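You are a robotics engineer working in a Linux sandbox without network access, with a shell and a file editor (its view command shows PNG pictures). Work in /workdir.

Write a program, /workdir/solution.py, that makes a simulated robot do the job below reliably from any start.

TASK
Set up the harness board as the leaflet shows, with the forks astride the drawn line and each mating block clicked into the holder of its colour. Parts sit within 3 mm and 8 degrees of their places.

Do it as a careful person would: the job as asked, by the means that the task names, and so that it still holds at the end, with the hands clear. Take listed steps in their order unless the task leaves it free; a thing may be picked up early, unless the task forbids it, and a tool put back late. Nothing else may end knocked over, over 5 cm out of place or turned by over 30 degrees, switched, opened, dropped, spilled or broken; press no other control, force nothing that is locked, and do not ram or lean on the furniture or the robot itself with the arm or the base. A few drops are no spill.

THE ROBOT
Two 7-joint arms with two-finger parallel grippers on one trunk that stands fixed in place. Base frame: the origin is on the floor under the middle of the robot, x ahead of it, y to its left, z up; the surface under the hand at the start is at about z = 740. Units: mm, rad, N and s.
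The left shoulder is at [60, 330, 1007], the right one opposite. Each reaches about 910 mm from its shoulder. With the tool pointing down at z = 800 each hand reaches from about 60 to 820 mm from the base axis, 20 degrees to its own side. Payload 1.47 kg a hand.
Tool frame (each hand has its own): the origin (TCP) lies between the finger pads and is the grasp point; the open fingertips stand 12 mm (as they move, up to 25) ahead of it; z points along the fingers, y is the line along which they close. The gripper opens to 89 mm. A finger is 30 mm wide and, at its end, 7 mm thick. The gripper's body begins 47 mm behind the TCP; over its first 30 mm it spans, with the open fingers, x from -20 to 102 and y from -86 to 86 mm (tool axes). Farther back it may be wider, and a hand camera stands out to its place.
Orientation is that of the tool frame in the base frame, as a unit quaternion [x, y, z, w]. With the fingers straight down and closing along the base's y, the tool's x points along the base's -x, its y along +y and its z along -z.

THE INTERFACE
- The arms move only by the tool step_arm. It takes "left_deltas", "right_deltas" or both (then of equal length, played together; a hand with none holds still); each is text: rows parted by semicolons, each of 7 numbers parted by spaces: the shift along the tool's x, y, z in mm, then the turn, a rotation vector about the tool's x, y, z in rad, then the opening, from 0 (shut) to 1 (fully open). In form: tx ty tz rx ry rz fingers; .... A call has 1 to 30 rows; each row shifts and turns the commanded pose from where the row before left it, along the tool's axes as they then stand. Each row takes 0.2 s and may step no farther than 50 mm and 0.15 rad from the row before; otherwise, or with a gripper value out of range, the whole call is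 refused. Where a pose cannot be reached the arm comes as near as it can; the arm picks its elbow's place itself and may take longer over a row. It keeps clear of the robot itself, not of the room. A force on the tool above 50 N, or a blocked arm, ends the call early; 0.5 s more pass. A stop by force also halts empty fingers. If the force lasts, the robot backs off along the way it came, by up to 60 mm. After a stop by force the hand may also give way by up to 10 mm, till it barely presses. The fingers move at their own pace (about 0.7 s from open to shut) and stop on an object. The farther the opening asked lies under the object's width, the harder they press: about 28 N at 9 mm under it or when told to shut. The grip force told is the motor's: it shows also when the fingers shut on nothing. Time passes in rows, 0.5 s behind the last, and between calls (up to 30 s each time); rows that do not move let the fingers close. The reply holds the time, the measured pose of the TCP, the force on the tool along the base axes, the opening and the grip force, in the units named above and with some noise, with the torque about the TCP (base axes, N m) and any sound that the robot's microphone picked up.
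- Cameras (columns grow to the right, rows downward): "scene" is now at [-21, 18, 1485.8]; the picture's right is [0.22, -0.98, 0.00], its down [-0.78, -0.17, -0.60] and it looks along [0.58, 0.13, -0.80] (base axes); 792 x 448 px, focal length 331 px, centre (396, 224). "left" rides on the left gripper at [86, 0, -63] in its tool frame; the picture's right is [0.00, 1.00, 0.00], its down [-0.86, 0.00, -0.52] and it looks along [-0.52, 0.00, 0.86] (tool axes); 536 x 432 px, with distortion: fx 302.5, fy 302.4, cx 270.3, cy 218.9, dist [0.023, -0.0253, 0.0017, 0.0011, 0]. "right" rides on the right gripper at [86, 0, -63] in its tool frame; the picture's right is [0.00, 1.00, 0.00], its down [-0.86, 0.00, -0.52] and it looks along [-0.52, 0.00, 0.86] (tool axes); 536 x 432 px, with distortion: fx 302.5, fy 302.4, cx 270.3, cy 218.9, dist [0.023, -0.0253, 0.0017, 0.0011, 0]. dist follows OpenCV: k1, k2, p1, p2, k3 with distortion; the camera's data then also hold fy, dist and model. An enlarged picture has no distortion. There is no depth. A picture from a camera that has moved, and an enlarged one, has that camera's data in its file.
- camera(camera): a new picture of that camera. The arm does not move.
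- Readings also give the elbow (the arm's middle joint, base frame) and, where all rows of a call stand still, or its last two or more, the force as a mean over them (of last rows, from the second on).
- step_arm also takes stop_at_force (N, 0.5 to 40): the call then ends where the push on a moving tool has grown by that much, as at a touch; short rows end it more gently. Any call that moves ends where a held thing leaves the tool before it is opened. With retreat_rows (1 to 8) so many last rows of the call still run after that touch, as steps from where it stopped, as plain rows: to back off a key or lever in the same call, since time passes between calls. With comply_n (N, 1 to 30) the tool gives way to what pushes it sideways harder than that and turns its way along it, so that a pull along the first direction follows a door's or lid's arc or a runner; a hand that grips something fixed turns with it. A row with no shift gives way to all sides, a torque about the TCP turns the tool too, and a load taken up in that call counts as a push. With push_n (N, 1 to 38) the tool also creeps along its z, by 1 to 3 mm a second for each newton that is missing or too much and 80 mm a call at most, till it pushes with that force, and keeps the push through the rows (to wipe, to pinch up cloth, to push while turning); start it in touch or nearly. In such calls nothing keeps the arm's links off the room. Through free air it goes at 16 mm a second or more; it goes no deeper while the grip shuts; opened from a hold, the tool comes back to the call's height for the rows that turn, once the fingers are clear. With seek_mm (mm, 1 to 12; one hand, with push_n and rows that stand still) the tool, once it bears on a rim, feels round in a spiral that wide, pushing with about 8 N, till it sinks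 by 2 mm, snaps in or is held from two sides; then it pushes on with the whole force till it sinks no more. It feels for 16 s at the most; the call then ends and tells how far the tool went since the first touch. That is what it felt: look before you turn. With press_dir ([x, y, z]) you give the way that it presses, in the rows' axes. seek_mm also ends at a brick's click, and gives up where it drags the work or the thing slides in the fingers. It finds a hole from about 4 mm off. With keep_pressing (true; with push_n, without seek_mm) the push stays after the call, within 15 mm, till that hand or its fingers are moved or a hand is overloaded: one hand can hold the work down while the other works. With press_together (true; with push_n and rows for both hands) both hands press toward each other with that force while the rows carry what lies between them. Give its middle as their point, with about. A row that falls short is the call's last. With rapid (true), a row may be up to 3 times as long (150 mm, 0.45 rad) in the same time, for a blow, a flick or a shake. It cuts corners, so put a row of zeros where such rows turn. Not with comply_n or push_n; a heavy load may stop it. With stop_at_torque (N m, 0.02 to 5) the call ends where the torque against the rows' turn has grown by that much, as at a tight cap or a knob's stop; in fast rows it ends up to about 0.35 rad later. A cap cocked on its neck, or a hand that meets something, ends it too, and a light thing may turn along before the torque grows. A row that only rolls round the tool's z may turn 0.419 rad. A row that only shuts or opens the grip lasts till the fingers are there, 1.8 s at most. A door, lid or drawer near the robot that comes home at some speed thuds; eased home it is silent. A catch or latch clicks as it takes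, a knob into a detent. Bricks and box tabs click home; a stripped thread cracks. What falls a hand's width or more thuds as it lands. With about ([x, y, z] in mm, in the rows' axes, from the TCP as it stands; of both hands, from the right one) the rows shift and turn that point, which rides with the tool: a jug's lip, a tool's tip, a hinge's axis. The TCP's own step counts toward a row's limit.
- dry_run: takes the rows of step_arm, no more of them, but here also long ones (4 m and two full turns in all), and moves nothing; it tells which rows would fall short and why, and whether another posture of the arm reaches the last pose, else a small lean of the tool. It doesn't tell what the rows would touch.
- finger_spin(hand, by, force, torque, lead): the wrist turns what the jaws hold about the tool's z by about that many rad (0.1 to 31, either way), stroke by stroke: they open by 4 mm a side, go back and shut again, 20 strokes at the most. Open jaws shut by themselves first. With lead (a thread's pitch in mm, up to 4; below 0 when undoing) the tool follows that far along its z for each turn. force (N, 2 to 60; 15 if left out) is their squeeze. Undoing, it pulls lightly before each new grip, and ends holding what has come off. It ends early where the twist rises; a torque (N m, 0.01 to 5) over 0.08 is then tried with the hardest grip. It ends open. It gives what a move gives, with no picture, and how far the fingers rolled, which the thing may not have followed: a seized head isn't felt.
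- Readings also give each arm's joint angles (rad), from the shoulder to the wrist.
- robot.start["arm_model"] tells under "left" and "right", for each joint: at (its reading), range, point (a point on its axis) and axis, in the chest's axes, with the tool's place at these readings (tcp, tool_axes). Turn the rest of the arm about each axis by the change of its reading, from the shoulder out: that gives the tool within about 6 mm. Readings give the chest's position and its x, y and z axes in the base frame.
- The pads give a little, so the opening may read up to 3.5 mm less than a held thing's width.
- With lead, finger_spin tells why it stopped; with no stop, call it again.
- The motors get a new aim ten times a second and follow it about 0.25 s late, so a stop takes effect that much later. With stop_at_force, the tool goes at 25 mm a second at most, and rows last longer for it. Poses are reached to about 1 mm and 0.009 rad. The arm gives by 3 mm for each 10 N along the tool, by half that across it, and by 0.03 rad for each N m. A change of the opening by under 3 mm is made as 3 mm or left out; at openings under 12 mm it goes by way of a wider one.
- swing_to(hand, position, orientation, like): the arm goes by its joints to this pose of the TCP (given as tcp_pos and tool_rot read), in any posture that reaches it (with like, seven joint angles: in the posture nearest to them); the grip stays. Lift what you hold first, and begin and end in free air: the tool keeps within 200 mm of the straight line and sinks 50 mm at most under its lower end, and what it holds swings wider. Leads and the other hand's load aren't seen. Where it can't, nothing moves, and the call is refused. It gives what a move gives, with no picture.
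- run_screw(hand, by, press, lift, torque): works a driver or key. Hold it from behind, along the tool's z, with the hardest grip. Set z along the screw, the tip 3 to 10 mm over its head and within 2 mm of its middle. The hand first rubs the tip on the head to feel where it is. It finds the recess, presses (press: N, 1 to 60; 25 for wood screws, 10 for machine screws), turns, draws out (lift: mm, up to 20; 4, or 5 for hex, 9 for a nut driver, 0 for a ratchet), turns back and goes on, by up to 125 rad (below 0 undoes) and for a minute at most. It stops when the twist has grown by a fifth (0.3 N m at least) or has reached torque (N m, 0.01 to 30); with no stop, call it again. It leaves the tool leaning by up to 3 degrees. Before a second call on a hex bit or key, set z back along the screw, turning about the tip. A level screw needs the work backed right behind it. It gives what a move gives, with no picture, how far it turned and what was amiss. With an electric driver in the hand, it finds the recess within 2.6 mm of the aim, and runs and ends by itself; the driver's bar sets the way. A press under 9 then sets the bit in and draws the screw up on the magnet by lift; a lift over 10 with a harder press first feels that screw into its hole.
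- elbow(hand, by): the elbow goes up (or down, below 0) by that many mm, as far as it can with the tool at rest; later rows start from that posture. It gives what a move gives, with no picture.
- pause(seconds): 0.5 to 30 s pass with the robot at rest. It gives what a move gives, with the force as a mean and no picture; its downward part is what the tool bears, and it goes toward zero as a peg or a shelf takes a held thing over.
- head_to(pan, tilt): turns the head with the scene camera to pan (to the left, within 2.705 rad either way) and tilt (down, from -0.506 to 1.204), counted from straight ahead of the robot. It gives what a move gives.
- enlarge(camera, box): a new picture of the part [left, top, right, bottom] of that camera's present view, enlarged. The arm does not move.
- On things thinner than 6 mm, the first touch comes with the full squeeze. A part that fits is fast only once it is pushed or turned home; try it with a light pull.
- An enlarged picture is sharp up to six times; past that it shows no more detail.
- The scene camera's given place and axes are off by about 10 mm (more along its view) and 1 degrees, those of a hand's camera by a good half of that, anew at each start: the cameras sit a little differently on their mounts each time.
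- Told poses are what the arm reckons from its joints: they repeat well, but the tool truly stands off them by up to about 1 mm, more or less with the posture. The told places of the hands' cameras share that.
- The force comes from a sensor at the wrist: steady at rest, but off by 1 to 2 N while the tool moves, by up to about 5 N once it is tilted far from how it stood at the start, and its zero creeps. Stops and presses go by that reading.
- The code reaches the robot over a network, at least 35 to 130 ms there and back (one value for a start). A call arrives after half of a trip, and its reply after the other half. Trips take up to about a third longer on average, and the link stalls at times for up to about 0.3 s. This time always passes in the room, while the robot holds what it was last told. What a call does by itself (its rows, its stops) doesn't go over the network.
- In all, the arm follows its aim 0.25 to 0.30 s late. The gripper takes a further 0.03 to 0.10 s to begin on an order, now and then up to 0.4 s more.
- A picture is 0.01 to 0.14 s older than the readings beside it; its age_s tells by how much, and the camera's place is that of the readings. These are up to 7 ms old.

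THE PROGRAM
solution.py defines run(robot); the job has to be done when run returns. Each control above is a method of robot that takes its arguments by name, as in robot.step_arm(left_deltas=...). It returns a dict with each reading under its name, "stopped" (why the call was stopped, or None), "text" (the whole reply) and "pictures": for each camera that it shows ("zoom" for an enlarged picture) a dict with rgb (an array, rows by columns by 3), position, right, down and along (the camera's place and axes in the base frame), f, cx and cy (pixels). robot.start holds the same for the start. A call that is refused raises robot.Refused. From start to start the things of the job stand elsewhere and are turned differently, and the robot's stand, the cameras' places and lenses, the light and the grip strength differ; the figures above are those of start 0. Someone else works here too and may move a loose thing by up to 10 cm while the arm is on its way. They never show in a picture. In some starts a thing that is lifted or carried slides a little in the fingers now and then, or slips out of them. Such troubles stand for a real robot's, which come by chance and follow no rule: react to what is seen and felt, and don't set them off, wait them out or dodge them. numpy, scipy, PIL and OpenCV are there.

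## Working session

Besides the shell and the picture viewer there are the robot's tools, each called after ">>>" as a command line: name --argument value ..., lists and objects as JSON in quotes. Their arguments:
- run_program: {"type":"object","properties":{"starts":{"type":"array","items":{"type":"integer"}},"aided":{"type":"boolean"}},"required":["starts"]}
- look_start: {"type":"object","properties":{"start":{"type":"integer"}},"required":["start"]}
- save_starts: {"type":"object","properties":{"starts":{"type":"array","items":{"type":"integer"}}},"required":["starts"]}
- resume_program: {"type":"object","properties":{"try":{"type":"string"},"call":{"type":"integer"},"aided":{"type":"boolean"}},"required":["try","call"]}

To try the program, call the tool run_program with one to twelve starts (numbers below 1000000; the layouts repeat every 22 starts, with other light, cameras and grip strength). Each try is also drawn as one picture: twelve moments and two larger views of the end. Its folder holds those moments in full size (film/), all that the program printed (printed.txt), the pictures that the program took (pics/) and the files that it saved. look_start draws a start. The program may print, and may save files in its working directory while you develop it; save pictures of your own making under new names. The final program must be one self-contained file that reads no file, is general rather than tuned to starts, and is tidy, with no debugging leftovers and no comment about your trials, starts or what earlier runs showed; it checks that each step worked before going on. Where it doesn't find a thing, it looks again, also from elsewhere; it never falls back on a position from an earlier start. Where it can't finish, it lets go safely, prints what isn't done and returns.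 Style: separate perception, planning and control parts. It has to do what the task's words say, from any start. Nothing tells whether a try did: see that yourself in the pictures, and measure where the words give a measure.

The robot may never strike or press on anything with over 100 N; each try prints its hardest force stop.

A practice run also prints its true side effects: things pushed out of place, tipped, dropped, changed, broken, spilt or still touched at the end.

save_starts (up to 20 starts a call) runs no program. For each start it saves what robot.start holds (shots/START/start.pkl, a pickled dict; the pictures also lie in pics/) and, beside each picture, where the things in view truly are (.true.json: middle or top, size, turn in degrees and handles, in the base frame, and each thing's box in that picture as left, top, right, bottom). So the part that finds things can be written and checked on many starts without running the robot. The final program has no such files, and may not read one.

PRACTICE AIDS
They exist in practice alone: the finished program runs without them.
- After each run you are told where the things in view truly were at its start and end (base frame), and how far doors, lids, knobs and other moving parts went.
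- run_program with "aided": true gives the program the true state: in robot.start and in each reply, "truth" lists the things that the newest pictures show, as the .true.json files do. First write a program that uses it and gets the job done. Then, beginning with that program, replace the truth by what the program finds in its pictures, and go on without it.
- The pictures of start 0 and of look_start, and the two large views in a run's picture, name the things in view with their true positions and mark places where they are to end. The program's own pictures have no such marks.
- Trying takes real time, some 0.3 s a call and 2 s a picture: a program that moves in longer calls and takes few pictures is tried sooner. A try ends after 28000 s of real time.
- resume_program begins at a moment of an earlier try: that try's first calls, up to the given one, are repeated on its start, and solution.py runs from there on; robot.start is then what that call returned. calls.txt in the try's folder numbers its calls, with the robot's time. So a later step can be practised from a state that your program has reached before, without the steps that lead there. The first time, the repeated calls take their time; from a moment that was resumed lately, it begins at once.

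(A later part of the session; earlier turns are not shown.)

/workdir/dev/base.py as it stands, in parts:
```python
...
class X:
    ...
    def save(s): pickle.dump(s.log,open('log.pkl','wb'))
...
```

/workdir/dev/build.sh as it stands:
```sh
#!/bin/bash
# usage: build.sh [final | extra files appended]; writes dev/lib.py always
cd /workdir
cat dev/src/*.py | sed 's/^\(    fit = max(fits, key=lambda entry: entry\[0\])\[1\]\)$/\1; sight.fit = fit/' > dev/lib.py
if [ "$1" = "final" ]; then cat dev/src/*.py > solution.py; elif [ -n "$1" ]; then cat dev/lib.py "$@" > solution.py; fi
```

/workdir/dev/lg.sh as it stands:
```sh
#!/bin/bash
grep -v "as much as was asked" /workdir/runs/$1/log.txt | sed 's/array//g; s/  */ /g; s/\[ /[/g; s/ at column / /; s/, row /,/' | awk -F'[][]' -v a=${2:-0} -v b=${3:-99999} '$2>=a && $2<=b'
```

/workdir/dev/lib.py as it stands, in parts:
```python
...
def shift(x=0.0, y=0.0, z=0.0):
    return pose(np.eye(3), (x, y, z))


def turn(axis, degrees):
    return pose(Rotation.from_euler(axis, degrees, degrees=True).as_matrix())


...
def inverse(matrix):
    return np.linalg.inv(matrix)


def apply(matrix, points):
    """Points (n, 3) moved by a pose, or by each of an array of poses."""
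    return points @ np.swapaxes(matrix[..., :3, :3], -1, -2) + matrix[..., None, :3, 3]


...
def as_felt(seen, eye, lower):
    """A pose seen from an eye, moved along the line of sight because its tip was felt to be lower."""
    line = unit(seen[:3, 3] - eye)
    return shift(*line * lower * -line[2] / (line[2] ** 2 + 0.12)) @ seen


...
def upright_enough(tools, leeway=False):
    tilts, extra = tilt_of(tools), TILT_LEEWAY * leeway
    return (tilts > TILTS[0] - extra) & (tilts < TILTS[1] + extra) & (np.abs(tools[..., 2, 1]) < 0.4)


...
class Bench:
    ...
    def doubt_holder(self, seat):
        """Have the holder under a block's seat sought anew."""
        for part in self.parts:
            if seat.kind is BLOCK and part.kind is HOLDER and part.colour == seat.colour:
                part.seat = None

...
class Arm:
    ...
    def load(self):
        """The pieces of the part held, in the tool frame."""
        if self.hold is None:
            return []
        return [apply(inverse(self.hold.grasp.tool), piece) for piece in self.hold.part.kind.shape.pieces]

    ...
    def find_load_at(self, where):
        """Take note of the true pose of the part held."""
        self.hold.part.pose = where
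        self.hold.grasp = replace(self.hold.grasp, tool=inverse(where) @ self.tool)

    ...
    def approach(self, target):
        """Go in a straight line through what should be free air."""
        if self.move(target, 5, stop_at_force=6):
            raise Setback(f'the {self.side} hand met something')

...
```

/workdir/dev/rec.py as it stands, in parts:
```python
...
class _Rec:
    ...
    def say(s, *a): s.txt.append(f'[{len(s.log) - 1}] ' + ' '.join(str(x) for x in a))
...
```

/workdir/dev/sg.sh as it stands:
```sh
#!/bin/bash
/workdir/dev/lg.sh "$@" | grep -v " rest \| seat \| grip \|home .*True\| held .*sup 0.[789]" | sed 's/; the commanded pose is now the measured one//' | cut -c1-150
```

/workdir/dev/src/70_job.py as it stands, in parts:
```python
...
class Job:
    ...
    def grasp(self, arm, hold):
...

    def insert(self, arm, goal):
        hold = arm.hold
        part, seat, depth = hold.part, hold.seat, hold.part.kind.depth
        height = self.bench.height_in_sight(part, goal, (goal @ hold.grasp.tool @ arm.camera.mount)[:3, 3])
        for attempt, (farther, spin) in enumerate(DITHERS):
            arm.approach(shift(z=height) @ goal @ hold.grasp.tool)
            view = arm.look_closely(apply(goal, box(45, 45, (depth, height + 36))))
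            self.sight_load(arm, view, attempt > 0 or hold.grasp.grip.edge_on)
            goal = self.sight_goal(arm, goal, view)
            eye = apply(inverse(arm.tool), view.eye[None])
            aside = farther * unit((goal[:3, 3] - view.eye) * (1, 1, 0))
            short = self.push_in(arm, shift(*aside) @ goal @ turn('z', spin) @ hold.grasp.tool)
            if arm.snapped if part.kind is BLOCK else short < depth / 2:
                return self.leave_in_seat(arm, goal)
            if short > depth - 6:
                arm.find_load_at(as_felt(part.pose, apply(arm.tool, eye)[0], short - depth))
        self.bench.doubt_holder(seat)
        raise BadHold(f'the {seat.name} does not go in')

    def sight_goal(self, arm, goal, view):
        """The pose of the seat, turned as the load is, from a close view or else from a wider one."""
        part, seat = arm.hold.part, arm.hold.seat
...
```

```bash
cd /workdir; dev/sg.sh 033_start206
```

```text
[62] SURVEY [586.9 -60.2 760. -0. -0. -90. ] 15 parts, 15 loose
[62] PLAN post [433. 8.2 770.7] post 2,0 right w 20 tilt -0>-0 final cost 1.4
[83] PUSH post w 20 tilt -3 short 0.4 False
[86] PLAN post [373.4 39.9 770.8] post 0,0 left w 20 tilt 0>0 final cost 1.3
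[110] feel 12 left 14.1
[110] PUSH post w 20 tilt -1 short 8.9 False
[116] feel 12 left 25.9
[116] PUSH post w 20 tilt 2 short 20.7 False
[122] feel 12 left 4.8
[122] PUSH post w 20 tilt 3 short -0.4 False
[125] PLAN post [401.5 230.4 770.8] post 2,2 right w 20 tilt -0>0 final cost 1.7
[150] PUSH post w 20 tilt -1 short 0.6 False
[153] PLAN post [561.9 277.1 749.8] post 4,2 left w 20 tilt 51>-39 final cost 5.5
[177] PUSH post w 20 tilt -38 short 0.3 False
[180] PLAN fork [413.3 189.1 770.9] fork 2,1 right w 26 tilt 0>0 final cost 0.9
[203] PUSH fork w 26 tilt 1 short 1.9 False
[206] PLAN fork [735.4 225.6 770.9] fork 1,2 left w 26 tilt -0>-0 final cost 1.2
[223] reply stopped (left hand): the held thing left the tool; the commanded pose is now the measured ['heard: thud']
[223] SETBACK the left arm was stopped on its way
[286] SURVEY [584.3 -58.2 760. 0. 0. -88.8] 15 parts, 10 loose
[286] PLAN fork [716.4 188.6 770.8] fork 1,2 left w 26 tilt -0>-0 final cost 1.0
[306] PUSH fork w 26 tilt 1 short 0.6 False
[309] PLAN fork [749.9 46.9 770.9] fork 5,1 left w 26 tilt -13>-13 final cost 3.0
[322] REFUSED it found no way there; nothing moved
[325] REFUSED it found no way there; nothing moved
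[334] PUSH fork w 26 tilt -13 short 0.1 False
[337] PLAN fork [750.2 90.8 770.9] fork 3,2 right w 26 tilt 39>39 final cost 5.3
[360] PUSH fork w 26 tilt 37 short -3.0 False
[363] PLAN fork [583.6 335. 751.6] fork 4,3 left w 16 tilt 12>12 [375. 165. 744.1] cost 14.5
[377] held fork (([582.6, 335.4, 844.8]), ([-1.2, 0.1, 0.1, 0.5, -0.4, 0.4])) sup 1.00 
[381] held fork (([375.4, 134.9, 844.2]), ([-0.3, 0. , -0.1, 0.1, 0.1, 0.5])) sup 1.00 
[384] feel 3 left 6.4
[386] PLAN fork [375. 135. 751.6] fork 4,3 left w 12 tilt 63>-13 final cost 6.4
[405] PUSH fork w 12 tilt -13 short 1.0 False
[408] PLAN holder [403.8 -108.3 754.9] blue holder 6,0.5 right w 56 tilt 0>-0 final cost 0.9
[422] reply stopped in row 7 (right hand): the held thing left the tool; the commanded pose is now the ['heard: thud']
[422] SETBACK the right hand was stopped as it rose
[485] SURVEY [584.3 -58.2 760. 0. 0. -88.8] 15 parts, 6 loose
[485] PLAN holder [402.5 -108.6 754.9] blue holder 6,0.5 right w 56 tilt -0>0 final cost 0.9
[503] held holder (([646. , -176.4, 784.4]), ([0.1, 0.1, 0.1, 0.2, -0.1, -0.1])) sup 1.00 
[505] PUSH holder w 56 tilt 3 short 1.1 False
[508] PLAN holder [730.7 -82.7 754.9] red holder 0,2.5 right w 56 tilt 13>13 final cost 2.1
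[526] PUSH holder w 56 tilt 13 short 0.9 False
[529] PLAN holder [534.4 -396.4 754.8] green holder 4.5,4 right w 56 tilt 0>-0 final cost 0.9
[541] held holder (([534.3, -397.3, 846.6]), ([-0.2, -0.8, -0.2, -0.1, -0. , -0.1])) sup 1.00 
[545] reply stopped in row 10 (right hand): the held thing left the tool; the commanded pose is now th []
[545] SETBACK the right hand met something
[607] SURVEY [584.4 -58.2 760. 0. 0. -88.8] 15 parts, 3 loose
[607] PLAN block [427.2 -419.8 748.9] blue block 6,0.5 right w 28 tilt 51>-39 [465. -450. 740.] cost 5.8
[619] held block (([428.2, -420.6, 841.9]), ([-0.1, 0.9, -0.5, 0.1, 0.1, -0.1])) sup 1.00 
[623] held block (([465.9, -449.8, 847.4]), ([0. , 0.1, 0.1, -1.9, -0.1, 0.1])) sup 1.00 
[626] feel 3 left 5.8
[628] PLAN block [465. -450. 755.] blue block 6,0.5 right w 28 tilt -0>-0 final cost 0.9
[647] feel 30 left 18.1
[647] PUSH block w 28 tilt 0 short 1.2 True
[649] PLAN block [745.9 -178.5 748.8] red block 0,2.5 right w 30 tilt -13>-13 [375. 134.9 748.9] cost 8.8
[658] SETBACK the fingers missed a block
[722] SURVEY [584.4 -58.1 760. 0. 0. -88.8] 15 parts, 2 loose
[722] PLAN block [766.4 -272.6 748.9] red block 0,2.5 right w 28 tilt -0>-0 [375. 134.9 748.9] cost 8.8
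[741] held block (([765.2, -271.3, 839.8]), ([-0.6, -0.5, -0.2, -0.7, -0.2, 0.7])) sup 1.00 
[748] feel 3 left 5.1
[750] PLAN block [375. 120. 748.9] red block 0,2.5 left w 28 tilt 64>-26 final cost 4.2
[774] reply None ['heard: snap']
[775] feel 30 left 15.0
[775] PUSH block w 28 tilt -14 short 2.0 True
[777] PLAN block [772.8 -331.3 748.8] green block 4.5,4 right w 28 tilt -26>64 [465. -450. 740.] cost 6.1
[792] held block (([772.3, -330.7, 841.3]), ([0.2, 0.7, 0.7, -0.4, -0. , 0.1])) sup 1.00 
[796] held block (([464.5, -450.1, 847.1]), ([0.2, 0.1, -0.1, 0.6, -0.2, 0.2])) sup 1.00 
[799] feel 3 left 4.9
[801] PLAN block [465. -450. 755.] green block 4.5,4 right w 28 tilt -0>-0 final cost 0.9
[822] feel 30 left 18.8
[822] PUSH block w 28 tilt -1 short 1.1 True
```

```bash
cd /workdir && dev/lg.sh 033_start206 62 152 | cut -c1-170; ls runs/033_start206/film; python - <<'E'
import pickle, numpy as np
log=pickle.load(open('runs/033_start206/rec.pkl','rb'))
for i in range(104,126):
    n,kw,r=log[i]
    if isinstance(r,dict): print(i,n,{k:v for k,v in kw.items() if 'deltas' not in k},r['left_tcp_pos'],r['left_wrist_force'],r['left_wrist_torque'],r['left_width'],bool(r['stopped']),r.get('heard'))
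E
```

```text
[62] SURVEY [586.9 -60.2 760. -0. -0. -90. ] 15 parts, 15 loose
[62] PLAN post [433. 8.2 770.7] post 2,0 right w 20 tilt -0>-0 final cost 1.4
[68] rest post (([433.1, 7.5, 771.2]), ([0.1, -0.7, 0.6, -0. , 0. , -0.9])) sup 0.94 
[73] grip 19.1
[75] held post (([433. , 7.5, 860.5]), ([-0.2, 0.2, -1.5, 0.6, 0.6, -5.2])) sup 0.90 
[79] held post (([663.1, -17.3, 852.8]), ([4. , 9.7, -9.9, 10.2, -2.6, 2.8])) sup 0.92 
[81] held post (([665.5, -20.8, 799.3]), ([-0. , 0. , 0.1, 0.1, -0.2, -0.7])) sup 0.92 
[81] seat post 2,0 [0.4 -0.4 -0.1 -0. 0.1 -0. ]
[83] PUSH post w 20 tilt -3 short 0.4 False
[86] home post (([666.9, -20.7, 776.7]), ([-0.2, -0.4, -0. , -0.1, 0.2, 0.5])) sup 0.84 True
[86] PLAN post [373.4 39.9 770.8] post 0,0 left w 20 tilt 0>0 final cost 1.3
[94] rest post (([373.8, 40.3, 770.5]), ([0.5, 0.4, -0.3, -0. , -0.1, -0.6])) sup 0.87 
[99] grip 19.1
[101] held post (([373.2, 40.7, 862.9]), ([-0.9, 0. , -0. , -0.8, -0.2, -41. ])) sup 0.83 
[105] held post (([667.4, 59.7, 862.6]), ([0.1, -0.1, -0.2, -0.1, -0.2, -0.4])) sup 0.88 
[107] held post (([666.2, 61.1, 799.5]), ([0.1, 0.1, -0.3, 0.2, -0.4, -8.3])) sup 0.86 
[107] seat post 0,0 [-0.1 0.7 1. 0. -0. -0.1]
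[110] feel 12 left 14.1
[110] PUSH post w 20 tilt -1 short 8.9 False
[112] held post (([664.4, 62.7, 795.8]), ([-4.6, -5.8, -3.7, -4.8, 1.5, 8.2])) sup 0.86 
[112] seat post 0,0 None
[113] seat post 0,0 [-3.5 -5. -1.5 0.2 -0. 1.5]
[116] feel 12 left 25.9
[116] PUSH post w 20 tilt 2 short 20.7 False
[118] held post (([661.4, 64.8, 798.3]), ([-0.9, -0.7, 0.2, -0.7, 1. , -1. ])) sup 0.85 
[118] seat post 0,0 [-3.7 -4.5 0.7 0. -0. 1.1]
[122] feel 12 left 4.8
[122] PUSH post w 20 tilt 3 short -0.4 False
[125] home post (([662.1, 63.4, 777.5]), ([0. , -0.4, 0.1, -0.2, 0.2, 0.9])) sup 0.80 True
[125] PLAN post [401.5 230.4 770.8] post 2,2 right w 20 tilt -0>0 final cost 1.7
[134] rest post (([401.5, 229. , 770.5]), ([0.1, -1.5, -0.2, -0.2, 0. , -1.1])) sup 0.95 
[139] grip 19.7
[141] held post (([401.6, 229.8, 860.8]), ([0.3, 0.5, -1.1, -0.9, -0.2, 0. ])) sup 0.92 
[146] held post (([587. , -20.2, 863. ]), ([0.1, -0. , -0. , -0.1, -0.1, 1.4])) sup 0.91 
[148] held post (([586.9, -20. , 799.1]), ([0. , -0.2, 0.3, 0.1, -0. , -0.3])) sup 0.93 
[148] seat post 2,2 [-1.2 -3. -0.1 0. -0.1 1.1]
[150] PUSH post w 20 tilt -1 short 0.6 False
00_0s.png
01_50s.png
02_90s.png
03_183s.png
04_257s.png
05_405s.png
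06_532s.png
07_774s.png
08_911s.png
09_1065s.png
10_1205s.png
11_1433s.pngTraceback (most recent call last):
  File "<stdin>", line 5, in <module>
KeyError: 'left_tcp_pos'
```

```bash
cd /workdir && python - <<'E'
import pickle, numpy as np
from scipy.spatial.transform import Rotation as R
log=pickle.load(open('runs/033_start206/rec.pkl','rb'))
for i in range(104,126):
    n,kw,r=log[i]
    if isinstance(r,dict) and 'left_tcp_pos' in r: print(i,n,{k:v for k,v in kw.items() if 'deltas' not in k},r['left_tcp_pos'],np.round(R.from_quat(r['left_tool_rot']).as_euler('ZYX',degrees=True),1),r['left_wrist_force'],r['left_wrist_torque'],r['left_width'],bool(r['stopped']),r.get('heard'))
E
cd dev && export OMP_NUM_THREADS=1 OPENBLAS_NUM_THREADS=1 && python ev.py 4 0.8 033_start206 101 105 107 112 113 118 125 79
```

```text
106 step_arm {'stop_at_force': 6} [666.2, 59.4, 828.2] [ -78.8    1.1 -179.2] [0.3, -0.2, -0.3] [0.05, 0.03, 0.0] 19.1 False None
108 step_arm {'stop_at_force': 6} [668.8, 58.2, 826.4] [ -70.5    0.5 -179.3] [0.3, -0.3, -0.2] [0.05, 0.04, 0.0] 19.1 False None
109 step_arm {'stop_at_force': 5} [668.2, 57.6, 816.7] [ -70.6    0.5 -179.3] [0.2, -0.4, 0.4] [0.01, -0.01, 0.0] 19.1 True None
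110 step_arm {'stop_at_force': 12} [671.6, 57.5, 814.5] [ -70.4    0.6 -178.6] [0.4, 0.1, -0.4] [-0.01, 0.03, -0.11] 19.1 True None
111 step_arm {'stop_at_force': 6} [666.8, 60.2, 824.0] [ -70.     0.7 -179.1] [-0.7, -1.2, -3.7] [-0.04, 0.07, -0.05] 19.1 False None
114 step_arm {'stop_at_force': 6} [661.6, 65.9, 819.0] [ -77.6   -1.6 -175. ] [0.1, -0.2, -0.2] [0.03, 0.01, 0.01] 19.1 False None
115 step_arm {'stop_at_force': 5} [662.3, 65.8, 818.0] [ -77.6   -1.6 -175. ] [0.3, -0.1, 0.3] [0.02, 0.01, 0.0] 19.1 True None
116 step_arm {'stop_at_force': 12} [661.8, 65.1, 818.0] [ -77.    -1.8 -174.7] [0.2, -0.3, 0.6] [0.01, 0.03, 0.0] 19.1 True None
117 step_arm {'stop_at_force': 6} [661.5, 62.2, 826.6] [ -77.    -1.7 -174.7] [0.0, -0.1, -0.2] [0.03, 0.0, 0.0] 19.1 False None
119 step_arm {'stop_at_force': 6} [662.2, 61.3, 824.6] [ -71.8   -3.6 -174.6] [0.0, -0.2, -0.1] [0.02, 0.0, 0.01] 19.1 False None
120 step_arm {'stop_at_force': 5} [662.7, 62.4, 815.2] [ -71.7   -3.4 -174.6] [1.5, -0.5, -1.1] [-0.03, -0.05, -0.02] 19.1 True None
121 step_arm {'stop_at_force': 12} [663.0, 61.8, 804.3] [ -71.5   -2.7 -174.9] [-3.3, 3.5, 7.2] [0.04, 0.09, -0.11] 19.1 False None
122 step_arm {} [662.6, 61.9, 804.3] [ -71.6   -2.8 -174.7] [1.3, 2.1, 1.3] [0.02, -0.08, -0.07] 19.1 False None
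123 step_arm {} [662.3, 61.6, 804.3] [ -71.6   -2.8 -174.7] [0.1, -0.2, -0.2] [0.04, 0.0, 0.0] 26.7 False None
124 step_arm {} [662.6, 61.3, 860.2] [ -71.6   -2.8 -174.7] [0.1, -0.2, -0.6] [0.03, 0.0, 0.01] 26.7 False None
```

View /workdir/dev/a.png

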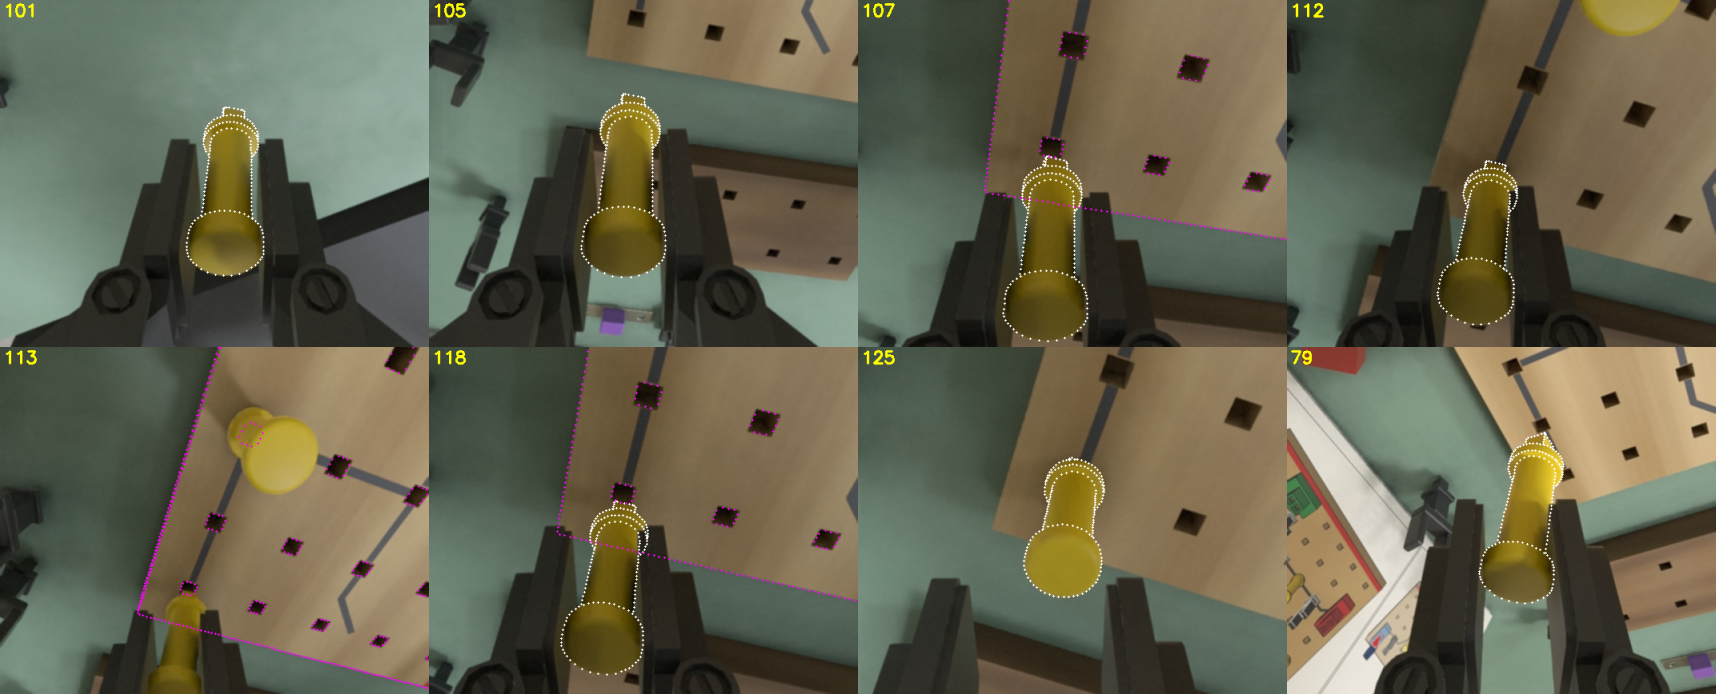

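```bash
cd /workdir && python - <<'E'
from PIL import Image
im=Image.open('runs/033_start206/film.png'); print(im.size)
a=im.crop((270,735,430,835)).resize((960,600),Image.LANCZOS)
b=im.crop((1080,830,1210,960)).resize((600,600),Image.LANCZOS)
m=Image.new('RGB',(1560,600)); m.paste(a,(0,0)); m.paste(b,(960,0)); m.save('dev/a.png')
E
```

```text
(1280, 1000)
```

View /workdir/dev/a.png

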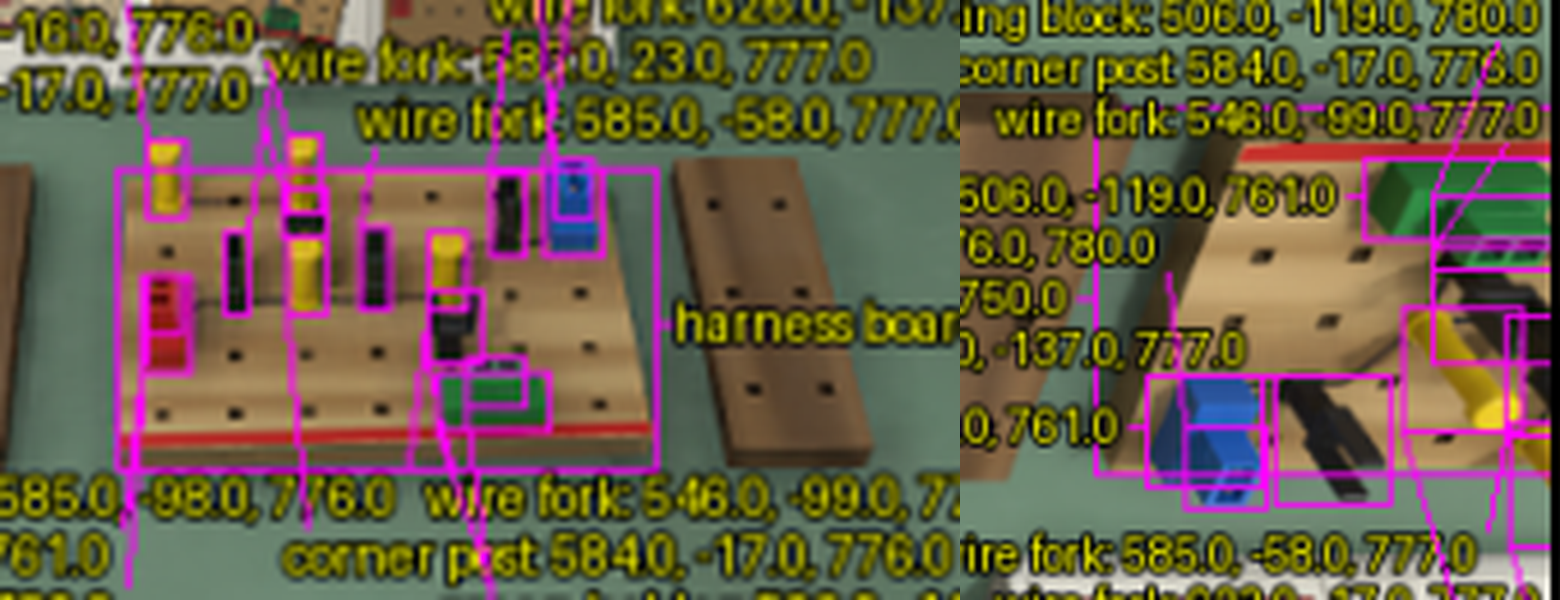

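```bash
cd /workdir && python - <<'E'
p='dev/src/70_job.py'
s=open(p).read()
a="""            if short > depth - 6:
                arm.find_load_at(as_felt(part.pose, apply(arm.tool, eye)[0], short - depth))
        self.bench.doubt_holder(seat)
"""
b="""            if short > depth - 6:
                arm.find_load_at(as_felt(part.pose, apply(arm.tool, eye)[0], short - depth))
            arm.approach(shift(z=depth + 2) @ arm.tool)
            if not upright_enough(goal @ hold.grasp.tool, leeway=True):
                break
        self.bench.doubt_holder(seat)
"""
assert s.count(a)==1
s=s.replace(a,b)
a="""    def insert(self, arm, goal):
        hold = arm.hold
"""
b='''    def insert(self, arm, goal):
        """Sight the load and its seat and push it in; after a miss, draw it straight out and aim anew."""
        hold = arm.hold
'''
assert s.count(a)==1
s=s.replace(a,b)
open(p,'w').write(s)
E
cat > dev/stress.py <<'E'


# ---------------- stress: spoil some first aims ----------------
_rng = np.random.default_rng(5)
_pi = Job.push_in
_seen = set()
def _spoiled(job, arm, tool):
    hold = arm.hold
    if id(hold) not in _seen and _rng.random() < 0.6:
        tip = tool @ inverse(hold.grasp.tool)
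        if _rng.random() < 0.5:
            a = _rng.uniform(0, 2 * np.pi); err = shift(2.6 * np.cos(a), 2.6 * np.sin(a)); REC.say('   SPOIL shift')
            tool = err @ tool
        else:
            REC.say('   SPOIL spin'); tool = tip @ turn('z', _rng.choice([-1, 1]) * _rng.uniform(7, 14)) @ hold.grasp.tool
    _seen.add(id(hold)); _keep.append(hold)
    return _pi(job, arm, tool)
_keep = []
Job.push_in = _spoiled
E
dev/build.sh dev/rec.py dev/stress.py && python -c "import solution; print('ok')"
```

```text
ok
```

>>> run_program --starts '[211,212,213,214,215,216,217,218]' --aided false

```text
start 211: the program ran to its end; ended at 1038 s after 606 calls; force stops 0; side effects: none; picture: runs/034_start211/film.png
truly, at the start (base frame, mm): harness board middle [481.0, -29.0, 750.0], turned -174.0 degrees; wire fork middle [704.0, 45.0, 771.0], turned -16.0 degrees; wire fork middle [365.0, 163.0, 771.0], turned -21.0 degrees; wire fork middle [726.0, 228.0, 747.0], turned 90.0 degrees; wire fork middle [495.0, 135.0, 771.0], turned -87.0 degrees; wire fork middle [669.0, -79.0, 771.0], turned 84.0 degrees; corner post middle [581.0, 315.0, 770.0], turned -52.0 degrees; corner post middle [737.0, -2.0, 770.0], turned 179.0 degrees; corner post middle [634.0, 331.0, 770.0], turned 131.0 degrees; corner post middle [750.0, 321.0, 770.0], turned 136.0 degrees; green holder middle [745.0, -299.0, 755.0], turned 160.0 degrees; red holder middle [674.0, -316.0, 755.0], turned -114.0 degrees; blue holder middle [411.0, -258.0, 755.0], turned 83.0 degrees; green mating block middle [718.0, -75.0, 749.0], turned -160.0 degrees; red mating block middle [682.0, -160.0, 749.0], turned 93.0 degrees; blue mating block middle [549.0, -399.0,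 749.0], turned 72.0 degrees
truly, at the end (base frame, mm): harness board middle [481.0, -29.0, 750.0], turned -174.0 degrees; wire fork middle [437.0, 7.0, 777.0], turned 6.0 degrees; wire fork middle [525.0, -65.0, 777.0], turned -174.0 degrees; wire fork middle [406.0, -77.0, 777.0], turned 96.0 degrees; wire fork middle [561.0, -21.0, 777.0], turned 96.0 degrees; wire fork middle [481.0, -29.0, 777.0], turned 96.0 degrees; corner post middle [529.0, -105.0, 776.0], turned -85.0 degrees; corner post middle [441.0, -33.0, 776.0], turned 6.0 degrees; corner post middle [521.0, -25.0, 776.0], turned 95.0 degrees; corner post middle [608.0, -96.0, 776.0], turned 95.0 degrees; green holder middle [413.0, 45.0, 761.0], turned 6.0 degrees; red holder middle [598.0, 3.0, 761.0], turned -84.0 degrees; blue holder middle [368.0, -100.0, 761.0], turned 96.0 degrees; green mating block middle [413.0, 45.0, 780.0], turned 6.0 degrees; red mating block middle [598.0, 3.0, 780.0], turned -84.0 degrees; blue mating block middle [368.0, -100.0, 780.0], turned -84.0 degrees
The board is set up.
calls 607 real 1944 in robot 1693

start 212: the program ran to its end; ended at 1494 s after 869 calls; force stops 0; side effects: none; picture: runs/034_start212/film.png
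truly, at the start (base frame, mm): harness board middle [584.0, 44.0, 750.0], turned -90.0 degrees; wire fork middle [673.0, 374.0, 771.0], turned -20.0 degrees; wire fork middle [757.0, 336.0, 771.0], turned 138.0 degrees; wire fork middle [365.0, 210.0, 771.0], turned 16.0 degrees; wire fork middle [418.0, 40.0, 771.0], turned -35.0 degrees; wire fork middle [719.0, 131.0, 771.0], turned 3.0 degrees; corner post middle [402.0, 284.0, 770.0], turned 110.0 degrees; corner post middle [423.0, 131.0, 770.0], turned -158.0 degrees; corner post middle [533.0, 388.0, 770.0], turned -173.0 degrees; corner post middle [363.0, 127.0, 770.0], turned 74.0 degrees; green holder middle [474.0, -336.0, 755.0], turned -144.0 degrees; red holder middle [409.0, -55.0, 755.0], turned 175.0 degrees; blue holder middle [411.0, -172.0, 755.0], turned -44.0 degrees; green mating block middle [477.0, -275.0, 749.0], turned 11.0 degrees; red mating block middle [570.0, -307.0, 749.0], turned -159.0 degrees; blue mating block middle [673.0, -294.0, 749.0], turned -100.0 degrees
truly, at the end (base frame, mm): harness board middle [584.0, 44.0, 750.0], turned -91.0 degrees; wire fork middle [624.0, 84.0, 777.0], turned 89.0 degrees; wire fork middle [584.0, 44.0, 777.0], turned 179.0 degrees; wire fork middle [388.0, 96.0, 747.0], turned -34.0 degrees; wire fork middle [623.0, -37.0, 777.0], turned 0.0 degrees; wire fork middle [543.0, 4.0, 777.0], turned 90.0 degrees; corner post middle [584.0, 84.0, 776.0], turned -178.0 degrees; corner post middle [665.0, 163.0, 776.0], turned -180.0 degrees; corner post middle [664.0, 83.0, 776.0], turned 177.0 degrees; corner post middle [583.0, 4.0, 776.0], turned -93.0 degrees; green holder middle [503.0, -15.0, 761.0], turned 90.0 degrees; red holder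 middle [565.0, 164.0, 761.0], turned 179.0 degrees; blue holder middle [643.0, -76.0, 761.0], turned -1.0 degrees; green mating block middle [503.0, -15.0, 780.0], turned 90.0 degrees; red mating block middle [565.0, 164.0, 780.0], turned 179.0 degrees; blue mating block middle [643.0, -76.0, 780.0], turned 179.0 degrees
Setback: the right arm was stopped on its way.
survey: only 14
Setback: no fork can be taken.
survey: only 14
Setback: no fork can be taken.
survey: only 14
Setback: no fork can be taken.
survey: only 14
Setback: the right hand was stopped as it rose.
survey: only 14
Not done: fork at column 1, row 2.
calls 870 real 2253 in robot 1988

start 213: the program ran to its end; ended at 968 s after 579 calls; force stops 0; side effects: none; picture: runs/034_start213/film.png
truly, at the start (base frame, mm): harness board middle [603.0, 50.0, 750.0], turned -91.0 degrees; wire fork middle [375.0, 70.0, 771.0], turned -120.0 degrees; wire fork middle [732.0, 243.0, 771.0], turned 20.0 degrees; wire fork middle [455.0, 52.0, 771.0], turned -132.0 degrees; wire fork middle [394.0, 316.0, 771.0], turned 63.0 degrees; wire fork middle [639.0, 383.0, 771.0], turned 111.0 degrees; corner post middle [795.0, 318.0, 770.0], turned 64.0 degrees; corner post middle [753.0, 354.0, 770.0], turned 22.0 degrees; corner post middle [361.0, 122.0, 770.0], turned 18.0 degrees; corner post middle [742.0, 120.0, 770.0], turned 65.0 degrees; green holder middle [384.0, -235.0, 755.0], turned -167.0 degrees; red holder middle [525.0, -312.0, 755.0], turned 72.0 degrees; blue holder middle [358.0, -57.0, 755.0], turned -161.0 degrees; green mating block middle [611.0, -386.0, 749.0], turned -80.0 degrees; red mating block middle [745.0, 16.0, 749.0], turned 126.0 degrees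; blue mating block middle [334.0, -325.0, 749.0], turned -72.0 degrees
truly, at the end (base frame, mm): harness board middle [603.0, 50.0, 750.0], turned -90.0 degrees; wire fork middle [642.0, -31.0, 777.0], turned 180.0 degrees; wire fork middle [563.0, 10.0, 777.0], turned 89.0 degrees; wire fork middle [644.0, 89.0, 777.0], turned -91.0 degrees; wire fork middle [604.0, 130.0, 777.0], turned 179.0 degrees; wire fork middle [603.0, 50.0, 777.0], turned 179.0 degrees; corner post middle [604.0, 90.0, 776.0], turned -1.0 degrees; corner post middle [603.0, 10.0, 776.0], turned -179.0 degrees; corner post middle [684.0, 169.0, 776.0], turned 179.0 degrees; corner post middle [683.0, 89.0, 776.0], turned 90.0 degrees; green holder middle [522.0, -10.0, 761.0], turned -91.0 degrees; red holder middle [584.0, 170.0, 761.0], turned 0.0 degrees; blue holder middle [662.0, -71.0, 761.0], turned 0.0 degrees; green mating block middle [522.0, -10.0, 780.0], turned -91.0 degrees; red mating block middle [584.0, 170.0, 780.0], turned -1.0 degrees; blue mating block middle [662.0, -71.0, 780.0], turned -180.0 degrees
The board is set up.
calls 580 real 1754 in robot 1535

start 214: the program ran to its end; ended at 952 s after 576 calls; force stops 0; side effects: none; picture: runs/034_start214/film.png
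truly, at the start (base frame, mm): harness board middle [597.0, 74.0, 750.0], turned -94.0 degrees; wire fork middle [446.0, 466.0, 771.0], turned -91.0 degrees; wire fork middle [344.0, 229.0, 771.0], turned -51.0 degrees; wire fork middle [783.0, 393.0, 771.0], turned -34.0 degrees; wire fork middle [721.0, 329.0, 771.0], turned 106.0 degrees; wire fork middle [586.0, 449.0, 771.0], turned 119.0 degrees; corner post middle [385.0, 395.0, 770.0], turned 84.0 degrees; corner post middle [459.0, 409.0, 770.0], turned 166.0 degrees; corner post middle [545.0, 398.0, 770.0], turned -119.0 degrees; corner post middle [392.0, 224.0, 770.0], turned 131.0 degrees; green holder middle [793.0, -186.0, 755.0], turned 171.0 degrees; red holder middle [525.0, -261.0, 755.0], turned -155.0 degrees; blue holder middle [387.0, -190.0, 755.0], turned -2.0 degrees; green mating block middle [711.0, -259.0, 749.0], turned -149.0 degrees; red mating block middle [343.0, 26.0, 749.0], turned -83.0 degrees; blue mating block middle [604.0, -234.0, 749.0], turned 165.0 degrees
truly, at the end (base frame, mm): harness board middle [597.0, 74.0, 750.0], turned -94.0 degrees; wire fork middle [640.0, 111.0, 777.0], turned -94.0 degrees; wire fork middle [631.0, -9.0, 777.0], turned -4.0 degrees; wire fork middle [603.0, 154.0, 777.0], turned 176.0 degrees; wire fork middle [554.0, 37.0, 777.0], turned 85.0 degrees; wire fork middle [597.0, 74.0, 777.0], turned -4.0 degrees; corner post middle [600.0, 114.0, 776.0], turned 176.0 degrees; corner post middle [686.0, 188.0, 776.0], turned -3.0 degrees; corner post middle [680.0, 108.0, 776.0], turned 84.0 degrees; corner post middle [594.0, 35.0, 776.0], turned 176.0 degrees; green holder middle [513.0, 21.0, 761.0], turned 86.0 degrees; red holder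 middle [587.0, 195.0, 761.0], turned 176.0 degrees; blue holder middle [648.0, -50.0, 761.0], turned 176.0 degrees; green mating block middle [513.0, 21.0, 780.0], turned -94.0 degrees; red mating block middle [587.0, 195.0, 780.0], turned 176.0 degrees; blue mating block middle [648.0, -50.0, 780.0], turned 176.0 degrees
The board is set up.
calls 577 real 1727 in robot 1536

start 215: the program ran to its end; ended at 1278 s after 743 calls; force stops 0; side effects: none; picture: runs/034_start215/film.png
truly, at the start (base frame, mm): harness board middle [687.0, 90.0, 750.0], turned -90.0 degrees; wire fork middle [465.0, 332.0, 771.0], turned -69.0 degrees; wire fork middle [865.0, 432.0, 771.0], turned 157.0 degrees; wire fork middle [471.0, 226.0, 771.0], turned 129.0 degrees; wire fork middle [746.0, 443.0, 771.0], turned 15.0 degrees; wire fork middle [541.0, 397.0, 771.0], turned -114.0 degrees; corner post middle [714.0, 403.0, 750.0], turned 3.0 degrees; corner post middle [552.0, 216.0, 770.0], turned 39.0 degrees; corner post middle [845.0, 343.0, 770.0], turned 7.0 degrees; corner post middle [830.0, 112.0, 770.0], turned -91.0 degrees; green holder middle [501.0, 141.0, 755.0], turned 174.0 degrees; red holder middle [720.0, -233.0, 755.0], turned 12.0 degrees; blue holder middle [516.0, 28.0, 755.0], turned 145.0 degrees; green mating block middle [526.0, -87.0, 749.0], turned -131.0 degrees; red mating block middle [552.0, -282.0, 749.0], turned 36.0 degrees; blue mating block middle [459.0, -126.0, 749.0], turned -31.0 degrees
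truly, at the end (base frame, mm): harness board middle [687.0, 90.0, 750.0], turned -90.0 degrees; wire fork middle [687.0, 90.0, 777.0], turned 1.0 degrees; wire fork middle [687.0, 170.0, 777.0], turned 0.0 degrees; wire fork middle [727.0, 130.0, 777.0], turned -90.0 degrees; wire fork middle [647.0, 50.0, 777.0], turned -90.0 degrees; wire fork middle [727.0, 10.0, 777.0], turned 0.0 degrees; corner post middle [687.0, 130.0, 776.0], turned -90.0 degrees; corner post middle [767.0, 130.0, 776.0], turned -2.0 degrees; corner post middle [767.0, 210.0, 776.0], turned -1.0 degrees; corner post middle [687.0, 50.0, 776.0], turned -179.0 degrees; green holder middle [607.0, 30.0, 761.0], turned 90.0 degrees; red holder middle [668.0, 210.0, 761.0], turned 0.0 degrees; blue holder middle [747.0, -30.0, 761.0], turned 180.0 degrees; green mating block middle [607.0, 30.0, 780.0], turned 90.0 degrees; red mating block middle [668.0, 210.0, 780.0], turned 0.0 degrees; blue mating block middle [747.0, -30.0, 780.0], turned 0.0 degrees
Setback: the fork at column 1, row 2 does not go in.
The board is set up.
calls 744 real 2239 in robot 1973

start 216: the program ran to its end; ended at 1251 s after 730 calls; force stops 0; side effects: none; picture: runs/034_start216/film.png
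truly, at the start (base frame, mm): harness board middle [644.0, 43.0, 750.0], turned -83.0 degrees; wire fork middle [703.0, 377.0, 747.0], turned 174.0 degrees; wire fork middle [448.0, 170.0, 771.0], turned 102.0 degrees; wire fork middle [795.0, 283.0, 771.0], turned -48.0 degrees; wire fork middle [523.0, 363.0, 771.0], turned 31.0 degrees; wire fork middle [482.0, 77.0, 771.0], turned 125.0 degrees; corner post middle [749.0, 350.0, 750.0], turned 42.0 degrees; corner post middle [797.0, 30.0, 770.0], turned -16.0 degrees; corner post middle [442.0, 91.0, 770.0], turned -92.0 degrees; corner post middle [405.0, 146.0, 770.0], turned 31.0 degrees; green holder middle [438.0, -199.0, 755.0], turned 161.0 degrees; red holder middle [824.0, -277.0, 755.0], turned -172.0 degrees; blue holder middle [681.0, -358.0, 755.0], turned -159.0 degrees; green mating block middle [471.0, -265.0, 749.0], turned 18.0 degrees; red mating block middle [588.0, -284.0, 749.0], turned -14.0 degrees; blue mating block middle [477.0, -142.0, 749.0], turned -87.0 degrees
truly, at the end (base frame, mm): harness board middle [645.0, 42.0, 750.0], turned -83.0 degrees; wire fork middle [635.0, 122.0, 777.0], turned 7.0 degrees; wire fork middle [680.0, 87.0, 777.0], turned 97.0 degrees; wire fork middle [610.0, -2.0, 777.0], turned -83.0 degrees; wire fork middle [645.0, 43.0, 777.0], turned -173.0 degrees; wire fork middle [694.0, -32.0, 777.0], turned -173.0 degrees; corner post middle [640.0, 82.0, 776.0], turned 7.0 degrees; corner post middle [710.0, 171.0, 776.0], turned -83.0 degrees; corner post middle [650.0, 3.0, 776.0], turned 7.0 degrees; corner post middle [719.0, 92.0, 776.0], turned -173.0 degrees; green holder middle [572.0, -27.0, 761.0], turned -83.0 degrees; red holder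 middle [611.0, 159.0, 761.0], turned -173.0 degrees; blue holder middle [719.0, -70.0, 761.0], turned -173.0 degrees; green mating block middle [572.0, -27.0, 780.0], turned 97.0 degrees; red mating block middle [611.0, 159.0, 780.0], turned 7.0 degrees; blue mating block middle [719.0, -70.0, 780.0], turned 7.0 degrees
Setback: there is no way on with a fork.
Setback: the right hand was stopped as it rose.
The board is set up.
calls 731 real 2083 in robot 1815

start 217: the program ran to its end; ended at 1219 s after 729 calls; force stops 0; side effects: none; picture: runs/034_start217/film.png
truly, at the start (base frame, mm): harness board middle [636.0, -66.0, 750.0], turned -92.0 degrees; wire fork middle [324.0, 228.0, 771.0], turned 75.0 degrees; wire fork middle [430.0, 242.0, 771.0], turned -12.0 degrees; wire fork middle [597.0, 291.0, 771.0], turned -176.0 degrees; wire fork middle [423.0, 151.0, 771.0], turned 76.0 degrees; wire fork middle [523.0, 284.0, 771.0], turned -142.0 degrees; corner post middle [666.0, 292.0, 770.0], turned 46.0 degrees; corner post middle [437.0, 98.0, 770.0], turned -120.0 degrees; corner post middle [714.0, 114.0, 770.0], turned 127.0 degrees; corner post middle [767.0, 233.0, 770.0], turned -8.0 degrees; green holder middle [385.0, -158.0, 755.0], turned -31.0 degrees; red holder middle [444.0, -32.0, 755.0], turned -86.0 degrees; blue holder middle [393.0, -428.0, 755.0], turned 60.0 degrees; green mating block middle [332.0, -261.0, 749.0], turned -158.0 degrees; red mating block middle [621.0, -392.0, 749.0], turned -49.0 degrees; blue mating block middle [564.0, -379.0, 749.0], turned 79.0 degrees
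truly, at the end (base frame, mm): harness board middle [636.0, -66.0, 750.0], turned -92.0 degrees; wire fork middle [677.0, -28.0, 777.0], turned 88.0 degrees; wire fork middle [673.0, -147.0, 777.0], turned 177.0 degrees; wire fork middle [594.0, -104.0, 777.0], turned -92.0 degrees; wire fork middle [639.0, 14.0, 777.0], turned -3.0 degrees; wire fork middle [636.0, -66.0, 777.0], turned -3.0 degrees; corner post middle [638.0, -26.0, 776.0], turned -92.0 degrees; corner post middle [717.0, -29.0, 776.0], turned -2.0 degrees; corner post middle [721.0, 51.0, 776.0], turned 87.0 degrees; corner post middle [635.0, -106.0, 776.0], turned -3.0 degrees; green holder middle [554.0, -123.0, 761.0], turned 88.0 degrees; red holder middle [621.0, 55.0, 761.0], turned 178.0 degrees; blue holder middle [691.0, -188.0, 761.0], turned -2.0 degrees; green mating block middle [554.0, -123.0, 780.0], turned -92.0 degrees; red mating block middle [621.0, 55.0, 780.0], turned -2.0 degrees; blue mating block middle [691.0, -188.0, 780.0], turned 178.0 degrees
Setback: the fingers missed a holder.
Setback: the right arm was stopped on its way.
The board is set up.
calls 730 real 2010 in robot 1781

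start 218: the program ran to its end; ended at 1406 s after 799 calls; force stops 0; side effects: none; picture: runs/034_start218/film.png
truly, at the start (base frame, mm): harness board middle [589.0, 28.0, 750.0], turned -94.0 degrees; wire fork middle [348.0, 200.0, 771.0], turned -151.0 degrees; wire fork middle [364.0, 276.0, 771.0], turned 172.0 degrees; wire fork middle [630.0, 399.0, 771.0], turned -23.0 degrees; wire fork middle [406.0, 331.0, 771.0], turned -132.0 degrees; wire fork middle [763.0, 303.0, 771.0], turned -123.0 degrees; corner post middle [762.0, 356.0, 770.0], turned 79.0 degrees; corner post middle [395.0, 46.0, 770.0], turned -162.0 degrees; corner post middle [421.0, 102.0, 770.0], turned 165.0 degrees; corner post middle [731.0, 261.0, 770.0], turned 97.0 degrees; green holder middle [397.0, -13.0, 755.0], turned 18.0 degrees; red holder middle [366.0, -95.0, 755.0], turned -109.0 degrees; blue holder middle [695.0, -281.0, 755.0], turned -38.0 degrees; green mating block middle [607.0, -286.0, 749.0], turned -96.0 degrees; red mating block middle [593.0, -352.0, 749.0], turned -156.0 degrees; blue mating block middle [388.0, -165.0, 749.0], turned 143.0 degrees
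truly, at the end (base frame, mm): harness board middle [588.0, 28.0, 750.0], turned -94.0 degrees; wire fork middle [624.0, -54.0, 777.0], turned 176.0 degrees; wire fork middle [589.0, 29.0, 777.0], turned 177.0 degrees; wire fork middle [631.0, 66.0, 777.0], turned -93.0 degrees; wire fork middle [546.0, -9.0, 777.0], turned 87.0 degrees; wire fork middle [593.0, 108.0, 777.0], turned 176.0 degrees; corner post middle [586.0, -11.0, 776.0], turned 178.0 degrees; corner post middle [671.0, 63.0, 776.0], turned 176.0 degrees; corner post middle [676.0, 143.0, 776.0], turned -94.0 degrees; corner post middle [591.0, 68.0, 776.0], turned -3.0 degrees; green holder middle [505.0, -27.0, 761.0], turned 86.0 degrees; red holder middle [576.0, 149.0, 761.0], turned 177.0 degrees; blue holder middle [641.0, -95.0, 761.0], turned -4.0 degrees; green mating block middle [505.0, -27.0, 780.0], turned 86.0 degrees; red mating block middle [576.0, 149.0, 780.0], turned 177.0 degrees; blue mating block middle [641.0, -95.0, 780.0], turned 177.0 degrees
Setback: the left arm was stopped on its way.
The board is set up.
calls 800 real 2179 in robot 1870
```

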